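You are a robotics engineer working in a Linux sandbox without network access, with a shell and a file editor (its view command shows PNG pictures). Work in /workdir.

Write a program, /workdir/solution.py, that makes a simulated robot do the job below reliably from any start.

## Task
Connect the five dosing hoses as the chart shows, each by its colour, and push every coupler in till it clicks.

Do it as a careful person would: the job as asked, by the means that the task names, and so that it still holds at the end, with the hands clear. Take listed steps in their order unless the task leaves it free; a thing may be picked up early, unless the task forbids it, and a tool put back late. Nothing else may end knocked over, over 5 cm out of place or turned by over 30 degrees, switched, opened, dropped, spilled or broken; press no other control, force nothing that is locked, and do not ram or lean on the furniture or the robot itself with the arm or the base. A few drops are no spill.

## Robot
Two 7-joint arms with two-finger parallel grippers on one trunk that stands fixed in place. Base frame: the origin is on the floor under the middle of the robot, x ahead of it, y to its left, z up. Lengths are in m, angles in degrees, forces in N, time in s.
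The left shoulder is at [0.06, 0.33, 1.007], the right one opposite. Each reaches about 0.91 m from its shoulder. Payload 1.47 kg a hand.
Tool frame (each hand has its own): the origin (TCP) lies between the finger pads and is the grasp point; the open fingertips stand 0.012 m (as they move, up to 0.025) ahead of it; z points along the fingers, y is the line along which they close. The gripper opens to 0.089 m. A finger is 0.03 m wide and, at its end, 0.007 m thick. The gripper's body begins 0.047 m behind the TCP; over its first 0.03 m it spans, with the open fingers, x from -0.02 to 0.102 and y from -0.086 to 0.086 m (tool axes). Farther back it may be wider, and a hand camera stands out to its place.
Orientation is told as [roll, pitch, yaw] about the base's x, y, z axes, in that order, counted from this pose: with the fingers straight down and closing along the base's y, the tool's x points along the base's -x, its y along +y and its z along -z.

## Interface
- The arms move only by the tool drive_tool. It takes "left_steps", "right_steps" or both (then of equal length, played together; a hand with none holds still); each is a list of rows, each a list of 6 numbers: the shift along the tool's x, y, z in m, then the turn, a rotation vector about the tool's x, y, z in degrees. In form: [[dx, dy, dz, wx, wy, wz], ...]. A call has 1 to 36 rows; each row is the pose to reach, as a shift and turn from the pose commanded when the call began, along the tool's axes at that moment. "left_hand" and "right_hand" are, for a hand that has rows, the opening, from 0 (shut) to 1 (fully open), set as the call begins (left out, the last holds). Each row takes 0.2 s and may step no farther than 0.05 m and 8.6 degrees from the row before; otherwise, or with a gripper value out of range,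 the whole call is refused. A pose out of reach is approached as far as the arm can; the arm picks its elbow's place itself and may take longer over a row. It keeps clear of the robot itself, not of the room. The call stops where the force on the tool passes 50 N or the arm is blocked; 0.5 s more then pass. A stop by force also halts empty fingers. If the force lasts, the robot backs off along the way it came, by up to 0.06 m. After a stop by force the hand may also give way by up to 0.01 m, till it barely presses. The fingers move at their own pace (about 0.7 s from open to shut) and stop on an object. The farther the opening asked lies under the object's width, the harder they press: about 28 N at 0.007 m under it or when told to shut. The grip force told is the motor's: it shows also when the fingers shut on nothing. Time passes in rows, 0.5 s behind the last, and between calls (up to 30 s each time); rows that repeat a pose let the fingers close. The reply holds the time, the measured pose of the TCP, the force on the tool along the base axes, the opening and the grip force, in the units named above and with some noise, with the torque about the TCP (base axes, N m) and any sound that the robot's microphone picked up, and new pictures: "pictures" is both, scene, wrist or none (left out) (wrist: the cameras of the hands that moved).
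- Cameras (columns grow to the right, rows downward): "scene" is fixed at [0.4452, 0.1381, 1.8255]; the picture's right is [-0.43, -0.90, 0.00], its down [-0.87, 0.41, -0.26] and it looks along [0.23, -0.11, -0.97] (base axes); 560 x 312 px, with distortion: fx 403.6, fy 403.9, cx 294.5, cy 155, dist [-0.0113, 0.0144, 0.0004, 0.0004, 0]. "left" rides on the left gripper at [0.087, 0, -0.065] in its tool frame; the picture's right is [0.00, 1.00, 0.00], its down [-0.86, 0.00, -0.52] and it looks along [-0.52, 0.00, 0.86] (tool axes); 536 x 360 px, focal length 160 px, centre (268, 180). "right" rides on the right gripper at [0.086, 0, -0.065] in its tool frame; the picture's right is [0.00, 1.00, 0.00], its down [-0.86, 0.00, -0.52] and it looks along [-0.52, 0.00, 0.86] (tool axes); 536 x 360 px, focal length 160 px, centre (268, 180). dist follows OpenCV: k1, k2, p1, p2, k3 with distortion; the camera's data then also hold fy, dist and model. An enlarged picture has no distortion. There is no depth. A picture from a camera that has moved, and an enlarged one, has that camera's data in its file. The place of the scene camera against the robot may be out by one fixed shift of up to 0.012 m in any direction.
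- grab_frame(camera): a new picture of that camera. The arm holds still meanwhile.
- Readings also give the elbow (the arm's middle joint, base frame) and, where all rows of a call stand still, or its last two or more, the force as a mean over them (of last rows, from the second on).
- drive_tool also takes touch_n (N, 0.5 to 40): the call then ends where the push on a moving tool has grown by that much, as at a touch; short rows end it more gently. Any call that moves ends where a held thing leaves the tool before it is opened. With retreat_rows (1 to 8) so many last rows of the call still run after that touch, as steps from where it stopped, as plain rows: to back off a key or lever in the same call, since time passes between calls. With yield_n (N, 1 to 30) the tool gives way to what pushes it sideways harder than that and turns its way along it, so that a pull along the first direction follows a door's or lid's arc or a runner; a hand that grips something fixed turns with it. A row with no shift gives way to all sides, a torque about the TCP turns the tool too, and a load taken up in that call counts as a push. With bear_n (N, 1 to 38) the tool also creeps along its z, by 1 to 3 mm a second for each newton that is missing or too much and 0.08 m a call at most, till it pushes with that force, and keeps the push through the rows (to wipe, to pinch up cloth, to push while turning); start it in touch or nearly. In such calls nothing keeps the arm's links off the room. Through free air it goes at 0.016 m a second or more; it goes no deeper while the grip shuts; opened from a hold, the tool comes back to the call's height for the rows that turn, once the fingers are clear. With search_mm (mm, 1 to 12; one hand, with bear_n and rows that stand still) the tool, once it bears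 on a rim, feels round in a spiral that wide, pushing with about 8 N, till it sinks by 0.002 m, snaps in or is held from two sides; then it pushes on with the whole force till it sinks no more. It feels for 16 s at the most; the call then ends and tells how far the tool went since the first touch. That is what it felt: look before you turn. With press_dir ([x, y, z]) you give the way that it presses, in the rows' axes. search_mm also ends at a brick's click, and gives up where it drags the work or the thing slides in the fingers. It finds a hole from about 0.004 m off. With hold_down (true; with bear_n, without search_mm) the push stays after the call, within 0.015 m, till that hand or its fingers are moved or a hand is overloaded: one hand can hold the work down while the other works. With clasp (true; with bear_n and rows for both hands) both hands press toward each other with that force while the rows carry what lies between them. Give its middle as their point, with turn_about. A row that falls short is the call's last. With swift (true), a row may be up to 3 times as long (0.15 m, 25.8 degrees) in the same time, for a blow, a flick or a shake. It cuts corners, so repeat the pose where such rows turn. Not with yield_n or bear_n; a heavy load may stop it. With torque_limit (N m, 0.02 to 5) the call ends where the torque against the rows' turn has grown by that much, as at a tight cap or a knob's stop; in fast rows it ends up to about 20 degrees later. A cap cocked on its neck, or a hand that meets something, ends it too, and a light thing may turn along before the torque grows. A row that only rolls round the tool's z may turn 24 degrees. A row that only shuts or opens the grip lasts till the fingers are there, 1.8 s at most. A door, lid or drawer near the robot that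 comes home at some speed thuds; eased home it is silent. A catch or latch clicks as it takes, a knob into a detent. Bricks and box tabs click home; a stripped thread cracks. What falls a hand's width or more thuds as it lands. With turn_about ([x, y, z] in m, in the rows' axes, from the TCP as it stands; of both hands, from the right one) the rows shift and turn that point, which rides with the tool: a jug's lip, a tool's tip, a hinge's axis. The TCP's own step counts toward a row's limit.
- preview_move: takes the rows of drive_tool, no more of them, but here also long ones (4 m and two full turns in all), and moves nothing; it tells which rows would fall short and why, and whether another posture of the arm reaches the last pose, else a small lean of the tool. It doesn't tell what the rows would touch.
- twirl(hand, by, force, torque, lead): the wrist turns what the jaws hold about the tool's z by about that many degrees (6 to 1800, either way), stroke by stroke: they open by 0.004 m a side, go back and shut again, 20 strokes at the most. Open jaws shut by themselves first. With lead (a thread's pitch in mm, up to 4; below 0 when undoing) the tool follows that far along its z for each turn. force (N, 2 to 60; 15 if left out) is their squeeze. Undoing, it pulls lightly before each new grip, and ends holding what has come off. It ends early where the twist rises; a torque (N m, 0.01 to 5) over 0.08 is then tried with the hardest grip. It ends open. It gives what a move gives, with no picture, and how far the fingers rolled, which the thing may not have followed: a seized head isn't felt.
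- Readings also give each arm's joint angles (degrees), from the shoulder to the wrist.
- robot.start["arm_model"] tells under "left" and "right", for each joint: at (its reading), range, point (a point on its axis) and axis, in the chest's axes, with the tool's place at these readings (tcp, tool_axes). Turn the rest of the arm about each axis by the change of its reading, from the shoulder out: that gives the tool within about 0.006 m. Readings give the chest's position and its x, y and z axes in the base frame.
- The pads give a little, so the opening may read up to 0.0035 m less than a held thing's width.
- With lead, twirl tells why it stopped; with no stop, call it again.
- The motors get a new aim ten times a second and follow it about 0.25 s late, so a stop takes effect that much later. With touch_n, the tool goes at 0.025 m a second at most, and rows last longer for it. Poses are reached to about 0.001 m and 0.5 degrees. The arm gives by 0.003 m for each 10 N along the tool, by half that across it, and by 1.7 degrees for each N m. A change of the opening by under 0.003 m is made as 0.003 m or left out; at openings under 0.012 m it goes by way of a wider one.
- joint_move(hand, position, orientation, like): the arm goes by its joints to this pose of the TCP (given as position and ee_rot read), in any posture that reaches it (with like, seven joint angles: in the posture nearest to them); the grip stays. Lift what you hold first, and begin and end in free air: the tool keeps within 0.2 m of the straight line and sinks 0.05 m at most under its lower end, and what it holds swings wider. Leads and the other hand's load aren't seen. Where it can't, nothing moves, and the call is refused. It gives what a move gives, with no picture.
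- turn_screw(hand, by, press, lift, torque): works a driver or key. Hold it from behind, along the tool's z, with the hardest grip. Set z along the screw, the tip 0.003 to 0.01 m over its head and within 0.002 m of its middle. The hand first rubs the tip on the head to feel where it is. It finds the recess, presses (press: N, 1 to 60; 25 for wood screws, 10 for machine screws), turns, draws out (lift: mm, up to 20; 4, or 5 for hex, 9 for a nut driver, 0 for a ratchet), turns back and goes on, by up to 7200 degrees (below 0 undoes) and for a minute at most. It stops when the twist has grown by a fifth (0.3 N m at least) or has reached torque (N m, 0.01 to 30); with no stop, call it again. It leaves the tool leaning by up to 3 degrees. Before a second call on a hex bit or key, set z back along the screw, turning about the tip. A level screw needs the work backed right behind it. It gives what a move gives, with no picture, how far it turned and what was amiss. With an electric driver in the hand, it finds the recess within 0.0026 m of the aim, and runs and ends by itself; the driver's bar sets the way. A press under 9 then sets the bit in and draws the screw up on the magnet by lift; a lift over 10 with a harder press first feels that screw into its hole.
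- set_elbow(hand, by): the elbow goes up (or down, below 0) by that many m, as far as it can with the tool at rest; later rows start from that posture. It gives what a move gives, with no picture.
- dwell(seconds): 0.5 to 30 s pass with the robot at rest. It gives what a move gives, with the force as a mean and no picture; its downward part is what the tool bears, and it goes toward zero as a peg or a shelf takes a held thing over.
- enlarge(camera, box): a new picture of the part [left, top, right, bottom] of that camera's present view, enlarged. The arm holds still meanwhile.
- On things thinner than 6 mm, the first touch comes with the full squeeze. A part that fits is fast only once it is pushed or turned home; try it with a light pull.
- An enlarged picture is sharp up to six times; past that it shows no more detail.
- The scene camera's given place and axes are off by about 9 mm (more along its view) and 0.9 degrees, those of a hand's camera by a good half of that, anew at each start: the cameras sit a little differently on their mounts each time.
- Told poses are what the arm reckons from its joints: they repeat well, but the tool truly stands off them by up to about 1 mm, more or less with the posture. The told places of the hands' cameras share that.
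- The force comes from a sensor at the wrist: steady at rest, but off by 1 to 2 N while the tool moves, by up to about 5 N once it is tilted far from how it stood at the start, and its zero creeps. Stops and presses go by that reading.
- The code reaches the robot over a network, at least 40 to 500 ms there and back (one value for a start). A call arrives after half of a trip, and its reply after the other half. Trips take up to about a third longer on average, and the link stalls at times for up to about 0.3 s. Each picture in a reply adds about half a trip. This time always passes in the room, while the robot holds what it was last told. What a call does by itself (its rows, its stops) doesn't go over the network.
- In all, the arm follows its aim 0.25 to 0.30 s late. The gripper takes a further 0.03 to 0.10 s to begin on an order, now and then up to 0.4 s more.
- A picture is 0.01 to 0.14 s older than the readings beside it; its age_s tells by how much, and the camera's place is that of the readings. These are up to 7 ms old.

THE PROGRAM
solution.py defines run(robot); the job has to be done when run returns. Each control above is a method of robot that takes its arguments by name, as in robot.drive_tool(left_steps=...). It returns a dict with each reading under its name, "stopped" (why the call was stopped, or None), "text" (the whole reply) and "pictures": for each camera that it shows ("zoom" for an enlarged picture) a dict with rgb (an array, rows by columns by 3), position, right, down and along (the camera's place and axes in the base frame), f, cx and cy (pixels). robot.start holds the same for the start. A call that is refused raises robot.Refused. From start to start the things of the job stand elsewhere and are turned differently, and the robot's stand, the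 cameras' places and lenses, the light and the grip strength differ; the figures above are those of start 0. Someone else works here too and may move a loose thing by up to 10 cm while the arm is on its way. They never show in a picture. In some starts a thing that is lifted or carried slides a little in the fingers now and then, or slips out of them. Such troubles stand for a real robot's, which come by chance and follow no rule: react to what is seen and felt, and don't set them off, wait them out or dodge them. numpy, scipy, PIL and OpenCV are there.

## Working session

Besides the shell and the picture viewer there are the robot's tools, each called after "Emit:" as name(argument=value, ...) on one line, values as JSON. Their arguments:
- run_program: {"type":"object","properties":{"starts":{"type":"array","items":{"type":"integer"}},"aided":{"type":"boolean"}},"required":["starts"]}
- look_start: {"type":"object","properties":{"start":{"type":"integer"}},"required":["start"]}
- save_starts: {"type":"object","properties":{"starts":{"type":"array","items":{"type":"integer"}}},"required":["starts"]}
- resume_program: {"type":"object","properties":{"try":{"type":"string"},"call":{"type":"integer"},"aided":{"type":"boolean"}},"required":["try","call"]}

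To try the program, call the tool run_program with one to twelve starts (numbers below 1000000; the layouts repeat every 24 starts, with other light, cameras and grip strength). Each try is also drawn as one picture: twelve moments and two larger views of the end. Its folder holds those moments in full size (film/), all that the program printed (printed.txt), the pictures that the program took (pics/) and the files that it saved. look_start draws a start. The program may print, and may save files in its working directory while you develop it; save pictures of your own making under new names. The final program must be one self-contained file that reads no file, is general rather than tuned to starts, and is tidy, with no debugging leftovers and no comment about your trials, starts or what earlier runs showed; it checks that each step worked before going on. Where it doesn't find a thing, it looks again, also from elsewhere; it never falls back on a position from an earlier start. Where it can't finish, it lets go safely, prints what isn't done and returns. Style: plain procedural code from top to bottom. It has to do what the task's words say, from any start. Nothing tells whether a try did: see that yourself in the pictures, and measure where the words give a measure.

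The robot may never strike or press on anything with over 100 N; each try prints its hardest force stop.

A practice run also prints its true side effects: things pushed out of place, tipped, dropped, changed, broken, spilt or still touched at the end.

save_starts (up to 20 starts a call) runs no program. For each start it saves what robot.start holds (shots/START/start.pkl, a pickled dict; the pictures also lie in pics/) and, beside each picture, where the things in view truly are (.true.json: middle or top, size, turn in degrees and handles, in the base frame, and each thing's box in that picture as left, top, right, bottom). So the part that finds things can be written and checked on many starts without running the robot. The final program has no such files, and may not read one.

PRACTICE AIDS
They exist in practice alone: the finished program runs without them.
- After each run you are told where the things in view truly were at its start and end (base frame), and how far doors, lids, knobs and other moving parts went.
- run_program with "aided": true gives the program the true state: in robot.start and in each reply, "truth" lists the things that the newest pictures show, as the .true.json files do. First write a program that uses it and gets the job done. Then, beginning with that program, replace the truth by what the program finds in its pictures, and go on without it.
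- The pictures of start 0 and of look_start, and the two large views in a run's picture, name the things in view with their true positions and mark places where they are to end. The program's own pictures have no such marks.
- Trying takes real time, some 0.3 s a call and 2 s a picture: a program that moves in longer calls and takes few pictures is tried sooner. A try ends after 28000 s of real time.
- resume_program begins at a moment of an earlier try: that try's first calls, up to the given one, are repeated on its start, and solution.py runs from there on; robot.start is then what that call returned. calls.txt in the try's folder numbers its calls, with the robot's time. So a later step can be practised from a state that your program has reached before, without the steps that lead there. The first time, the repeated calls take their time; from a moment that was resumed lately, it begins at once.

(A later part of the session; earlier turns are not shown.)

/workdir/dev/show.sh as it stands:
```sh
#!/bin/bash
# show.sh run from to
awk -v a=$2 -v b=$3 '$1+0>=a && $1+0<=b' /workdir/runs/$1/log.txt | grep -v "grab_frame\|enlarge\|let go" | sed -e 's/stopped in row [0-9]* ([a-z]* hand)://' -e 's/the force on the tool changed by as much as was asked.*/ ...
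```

```bash
cd /workdir; dev/show.sh 013_start0 134 231 | cut -c1-170; echo; dev/show.sh 013_start0 990 1068 | cut -c1-170
```

```text
 134.1 #68 joint l [0.4816, 0.2328, 0.938] [ 17 -19 -5 151 6 24 -10] dq 0 F [-0.1, 0.4, 0.1] gap 0.0249 
 136.4 #69 joint l [0.5837, -0.0548, 0.8165] [ 49 35 -10 119 16 -15 -25] dq 4 F [0.2, 1.1, -0.1] gap 0.0249 
 138.8 refit free moved [ 0.2 -0.4 0.9] turned 1.6 match 0.79 err [ 1.1 0. -0.7] tilt 41/46 ang 6
 138.8 #71 drive l [0.6, -0.0641, 0.7951] [ 47 40 -8 114 15 -16 -25] F [-0.2, 0.9, 0.0] gap 0.0249 
 141.2 #72 drive l {'touch_n': 3} [0.6131, -0.0707, 0.778] [ 46 44 -7 110 14 -16 -24] F [-0.1, 0.8, 0.5] gap 0.0249 
 143.8 #73 drive l {'left_hand': 0.0} [0.614, -0.0709, 0.7781] [ 46 44 -7 109 14 -16 -24] F [0.0, 1.0, 0.8] gap 0.0172 
 145.5 #74 drive l {'touch_n': 8} [0.6135, -0.0705, 0.8086] [ 47 40 -9 111 15 -12 -25] F [0.1, 1.2, 0.3] gap 0.0172 
 148.0 held TRUE [-0.0091 0.0004 0.0161] lean 4.5 was [-0.0086 0. 0.0167] 11.3 short 0.0064
 148.0 #76 joint l [0.608, -0.1416, 0.8638] [ 51 51 -2 103 27 -46 -18] dq 0 F [0.3, 1.4, -0.4] gap 0.0172 
 151.1 #77 joint_move REFUSED it found no way there; nothing moved
 151.1 #78 joint l [0.6378, -0.1405, 0.8626] [ 47 59 0 94 25 -52 -16] dq 0 F [0.7, 1.8, -0.1] gap 0.0172 
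 153.2 #79 joint l [0.6674, -0.1394, 0.8606] [ 44 69 2 81 23 -58 -13] dq 0 F [0.7, 1.4, -0.2] gap 0.0167 
 154.8 socket 5 [ 0.7259 -0.1055 0.8107] was [ 0.7263 -0.1059 0.8107]
 154.8 held TRUE [-0.0093 -0.0011 0.0164] lean 4.5 was [-0.0091 0.0004 0.0161] 4.5 short 0.0067
 154.8 #82 drive l [0.7066, -0.0971, 0.8569] [ 38 69 0 81 16 -57 -8] F [0.6, 1.5, -0.4] gap 0.0167 
 158.3 #83 drive l {'touch_n': 2.5} [0.7123, -0.1004, 0.8461] [ 38 72 0 77 16 -56 -8] F [0.1, 1.8, 0.1] gap 0.0167 TOUCH
 161.4 #84 drive l {'bear_n': 26, 'search_mm': 4} [0.7119, -0.0996, 0.8346] [ 39 76 0 74 16 -58 -8] F [5.8, 0.6, -0.5] gap 0.0161 the arm was blocked (forearm on somethin
 165.2 #85 drive l {'touch_n': 8} [0.714, -0.101, 0.8462] [ 39 75 -1 74 17 -58 -7] F [0.3, 0.8, 6.7] gap 0.0161 TOUCH
 168.9 #86 drive l {'left_hand': 0.0} [0.7139, -0.1009, 0.8461] [ 39 75 -1 73 16 -58 -7] F [0.1, 0.5, 6.3] gap 0.0161 
 170.5 putting down RuntimeError: the coupler did not come up freely
 170.5 #87 joint l [0.655, -0.0865, 0.8629] [ 43 46 -6 107 10 -34 -11] dq 0 F [0.4, 1.3, -0.4] gap 0.0161 
 172.6 #88 joint l [0.6378, -0.0795, 0.8479] [ 44 41 -7 110 8 -22 -15] dq 0 F [0.0, 1.6, -0.2] gap 0.0161 
 174.0 #89 joint l [0.6342, -0.0716, 0.8086] [ 45 42 -10 107 6 -10 -18] dq 1 F [-0.1, 1.4, -0.3] gap 0.0161 
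 175.6 #90 drive l {'touch_n': 3} [0.6321, -0.0733, 0.7768] [ 44 46 -9 106 6 -13 -17] F [-0.1, 1.5, 1.1] gap 0.0161 TOUCH
 179.4 #91 drive l {'left_hand': 0.34} [0.6321, -0.0733, 0.7768] [ 44 46 -9 106 6 -13 -17] F [0.1, 1.1, 0.2] gap 0.0297 
 181.1 #92 drive l [0.6087, -0.0596, 0.8115] [ 47 38 -10 114 6 -13 -18] F [0.2, 1.1, 0.1] gap 0.0297 
 183.1 put down at [ 0.6398 -0.0708 0.7613]
 183.1 !!! purple hose: the coupler did not come up freely
 183.1 === END purple {7: 'purple'} [[0.64, -0.071, 0.761], [0.565, 0.093, 0.747]]
 183.1 #93 joint l [0.494, 0.2302, 0.9352] [ 17 -16 -5 148 3 24 -8] dq 0 F [-0.3, 0.9, 0.1] gap 0.0297 
 185.4 #94 joint l [0.3798, 0.52, 1.0601] [-30 -33 -1 136 0 62 0] dq 1 F [0.2, 0.1, 0.6] gap 0.0297 
 187.8 #95 joint r [0.4696, -0.1402, 0.8618] [ 23 -4 3 153 2 5 -2] dq 2 F [0.4, -1.0, 0.2] gap 0.0297 
 191.0 #98 joint r [0.5294, -0.0003, 0.9213] [ 35 10 0 121 0 27 0] dq 0 F [0.0, -0.6, -0.3] gap 0.0297 
 194.7 spots purple 1 [[0.636, -0.065, 0.763]]
 194.7 measure purple [ 0.6357 -0.0642 0.761 ] [-0.32 0.58 -0.75] match 0.84 err [-0.3 0.8 0. ] tilt 42/45 ang 4
 194.7 grip left cost 0.28 depth 0.009 lean 10 z [ 0.6 -0.32 -0.73]
 194.7 grip right cost 0.26 depth 0.009 lean 10 z [ 0.87 0.19 -0.46]
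 194.7 #101 drive r {'right_hand': 0.28} [0.5298, -0.0006, 0.9216] [ 35 10 0 121 0 27 0] F [0.2, -0.9, -0.3] gap 0.0244 
 198.8 #102 joint r [0.581, -0.0819, 0.7977] [ 35 44 1 133 25 -60 38] dq 2 F [1.5, -1.3, -0.3] gap 0.0244 
 201.8 refit free moved [-0.5 -0.5 0.6] turned 2.3 match 0.83 err [ 0.1 1.6 -0.3] tilt 42/45 ang 4
 201.8 #104 drive r [0.6057, -0.0759, 0.7848] [ 34 48 0 127 23 -59 38] F [1.5, -1.5, 0.1] gap 0.0244 
 204.2 #105 drive r {'touch_n': 3} [0.6256, -0.0718, 0.7746] [ 35 51 -2 122 23 -56 39] F [1.7, -1.2, 0.0] gap 0.0244 
 206.8 #106 drive r {'right_hand': 0.0} [0.6255, -0.0716, 0.775] [ 35 51 -2 122 23 -56 39] F [1.5, -1.2, 0.5] gap 0.0185 
 208.5 #107 drive r {'touch_n': 8} [0.6256, -0.0717, 0.8044] [ 35 45 -2 125 24 -53 37] F [1.4, -1.2, -0.3] gap 0.0185 
 210.9 held TRUE [-0.0084 0.0001 0.0166] lean 7.5 was [-0.0092 0. 0.0173] 11.7 short 0.0053
 210.9 #109 joint r [0.6225, -0.1514, 0.8623] [ 22 43 0 134 10 -72 13] dq 0 F [1.6, -1.8, -0.8] gap 0.0185 
 213.6 #110 joint r [0.6661, -0.1503, 0.8605] [ 17 51 0 122 3 -76 0] dq 0 F [1.8, -1.5, -0.5] gap 0.0185 
 215.2 socket 5 [ 0.7256 -0.1056 0.8107] was [ 0.7263 -0.1059 0.8107]
 215.2 held TRUE [-0.0084 -0.0003 0.0168] lean 8.5 was [-0.0084 0.0001 0.0166] 7.5 short 0.0052
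 215.2 #113 drive r [0.7059, -0.1102, 0.8579] [ 20 55 1 111 6 -68 -3] F [1.4, -1.6, -0.6] gap 0.0185 
 218.7 #114 drive r {'touch_n': 2.5} [0.7125, -0.1101, 0.8472] [ 20 57 1 108 6 -68 -3] F [1.6, -1.7, -0.2] gap 0.0185 TOUCH
 221.9 #115 drive r {'bear_n': 26, 'search_mm': 4} [0.7103, -0.1098, 0.8327] [ 20 62 1 105 6 -72 -2] F [2.4, -1.8, 0.0] gap 0.0185 SANK ['the right tool went since the fi
 225.8 #116 drive r {'touch_n': 4} [0.7103, -0.1098, 0.8328] [ 20 62 1 105 6 -72 -2] F [0.9, -2.3, -1.9] gap 0.0185 TOUCH
 227.9 #117 drive r {'right_hand': 0.34} [0.7103, -0.1098, 0.8328] [ 20 62 1 105 6 -72 -2] F [1.6, -2.1, -0.2] gap 0.0297 
 229.6 #118 drive r [0.6721, -0.1202, 0.8422] [ 20 57 2 116 6 -77 -2] F [1.8, -2.0, -0.7] gap 0.0297 

 991.7 #539 joint l [0.6665, 0.1692, 0.8614] [ 81 98 -73 129 14 -55 84] dq 87 F [0.1, 4.9, -1.0] gap 0.0161 
 995.0 socket 2 [0.7255 0.126 0.8107] was [0.7267 0.1261 0.8107]
 995.0 held TRUE [-0.0088 -0.0009 0.0146] lean 3.5 was [-0.01 -0.0006 0.0161] 6.2 short 0.0062
 995.0 #542 drive l [0.7039, 0.1456, 0.8502] [ 79 102 -73 118 22 -45 81] F [-7.6, 22.9, -6.3] gap 0.0161 
 998.3 #543 drive l {'touch_n': 2.5} [0.7037, 0.15, 0.8475] [ 78 102 -73 118 23 -46 81] F [-2.6, 8.5, -2.2] gap 0.0161 TOUCH
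1000.0 #544 drive l {'bear_n': 26, 'search_mm': 4} [0.7069, 0.1602, 0.8472] [ 77 102 -72 117 26 -45 79] F [-6.7, 2.9, 8.9] gap 0.0161 ['the left tool went since the first
1008.5 #545 drive l {'touch_n': 8} [0.7079, 0.1613, 0.8503] [ 77 101 -72 118 24 -45 79] F [-1.7, 3.2, -1.4] gap 0.0161 
1010.1 held TRUE [-0.0094 -0.001 0.0157] lean 15.5 was [-0.0088 -0.0009 0.0146] 3.5 short 0.0051
1010.1 #547 drive l [0.7065, 0.1474, 0.855] [ 78 83 -71 120 4 -38 77] F [-10.3, 23.5, -6.9] gap 0.0165 
1012.6 #548 drive l {'touch_n': 2.5} [0.7064, 0.1514, 0.8516] [ 78 83 -70 120 5 -38 77] F [-3.4, 6.2, -1.8] gap 0.0165 TOUCH
1014.5 #549 drive l {'bear_n': 30, 'search_mm': 7} [0.7036, 0.1643, 0.8506] [ 76 83 -69 121 6 -42 74] F [-4.3, -0.6, 8.9] gap 0.0161 ['the left tool went since the first 
1027.0 #550 drive l {'touch_n': 8} [0.7042, 0.1673, 0.8549] [ 75 81 -69 122 5 -41 73] F [-1.1, 1.2, -0.4] gap 0.0161 
1028.7 held TRUE [-0.009 -0.0001 0.0158] lean 14.5 was [-0.0094 -0.001 0.0157] 15.5 short 0.0049
1028.7 #552 drive l [0.7068, 0.148, 0.8549] [ 77 82 -69 120 8 -38 72] F [-10.0, 22.7, -5.5] gap 0.0161 
1031.6 #553 drive l {'touch_n': 2.5} [0.7064, 0.1518, 0.8523] [ 77 82 -68 120 9 -38 72] F [-3.2, 6.5, -2.2] gap 0.0161 TOUCH
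1033.5 #554 drive l {'bear_n': 34, 'search_mm': 10} [0.6962, 0.1577, 0.8503] [ 77 81 -66 122 14 -40 68] F [2.7, 1.3, 8.9] gap 0.0161 ['the left tool went since the first 
1051.5 #555 drive l {'touch_n': 8} [0.6943, 0.1587, 0.8544] [ 77 79 -66 123 11 -40 67] F [-0.2, 2.7, -0.2] gap 0.0161 
1053.2 #556 drive l {'left_hand': 0.0} [0.6943, 0.1587, 0.8543] [ 77 79 -66 123 11 -40 67] F [-0.4, 2.9, -0.4] gap 0.0161 
1054.7 putting down RuntimeError: the yellow coupler did not click in
1054.7 #557 joint l [0.6504, 0.1442, 0.8773] [ 70 35 -51 130 5 -17 78] dq 1 F [-0.2, 3.5, -0.5] gap 0.0161 
1056.9 #558 joint l [0.631, 0.1281, 0.8516] [ 56 26 -36 124 2 5 86] dq 1 F [0.1, 6.4, -1.9] gap 0.0161 
1058.7 #559 joint l [0.5961, 0.1045, 0.8015] [ 30 34 -5 98 -9 50 106] dq 2 F [3.3, 20.4, -2.2] gap 0.0161 
1060.9 #560 drive l {'touch_n': 3} [0.5968, 0.1084, 0.792] [ 30 35 -5 98 -10 50 106] F [1.3, 8.5, -0.4] gap 0.0161 TOUCH
1063.2 #561 drive l {'left_hand': 0.34} [0.5981, 0.1119, 0.7941] [ 30 35 -5 98 -10 50 106] F [-0.4, -0.2, 0.7] gap 0.0297 
1066.0 #562 drive l [0.594, 0.0939, 0.8358] [ 31 32 -5 96 -9 55 106] F [-0.2, -0.1, 0.4] gap 0.0297 
1068.0 put down at [0.5898 0.0796 0.756 ]
1068.0 !!! yellow hose: the yellow coupler did not click in
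1068.0 === END green {7: 'purple', 5: 'purple', 3: 'red', 6: 'red'} [[0.663, -0.118, 0.751], [0.641, -0.413, 0.749]]
1068.0 #563 joint l [0.3794, 0.5198, 1.0599] [-30 -33 -1 136 0 62 0] dq 0 F [-0.6, 0.0, 0.9] gap 0.0297 
```

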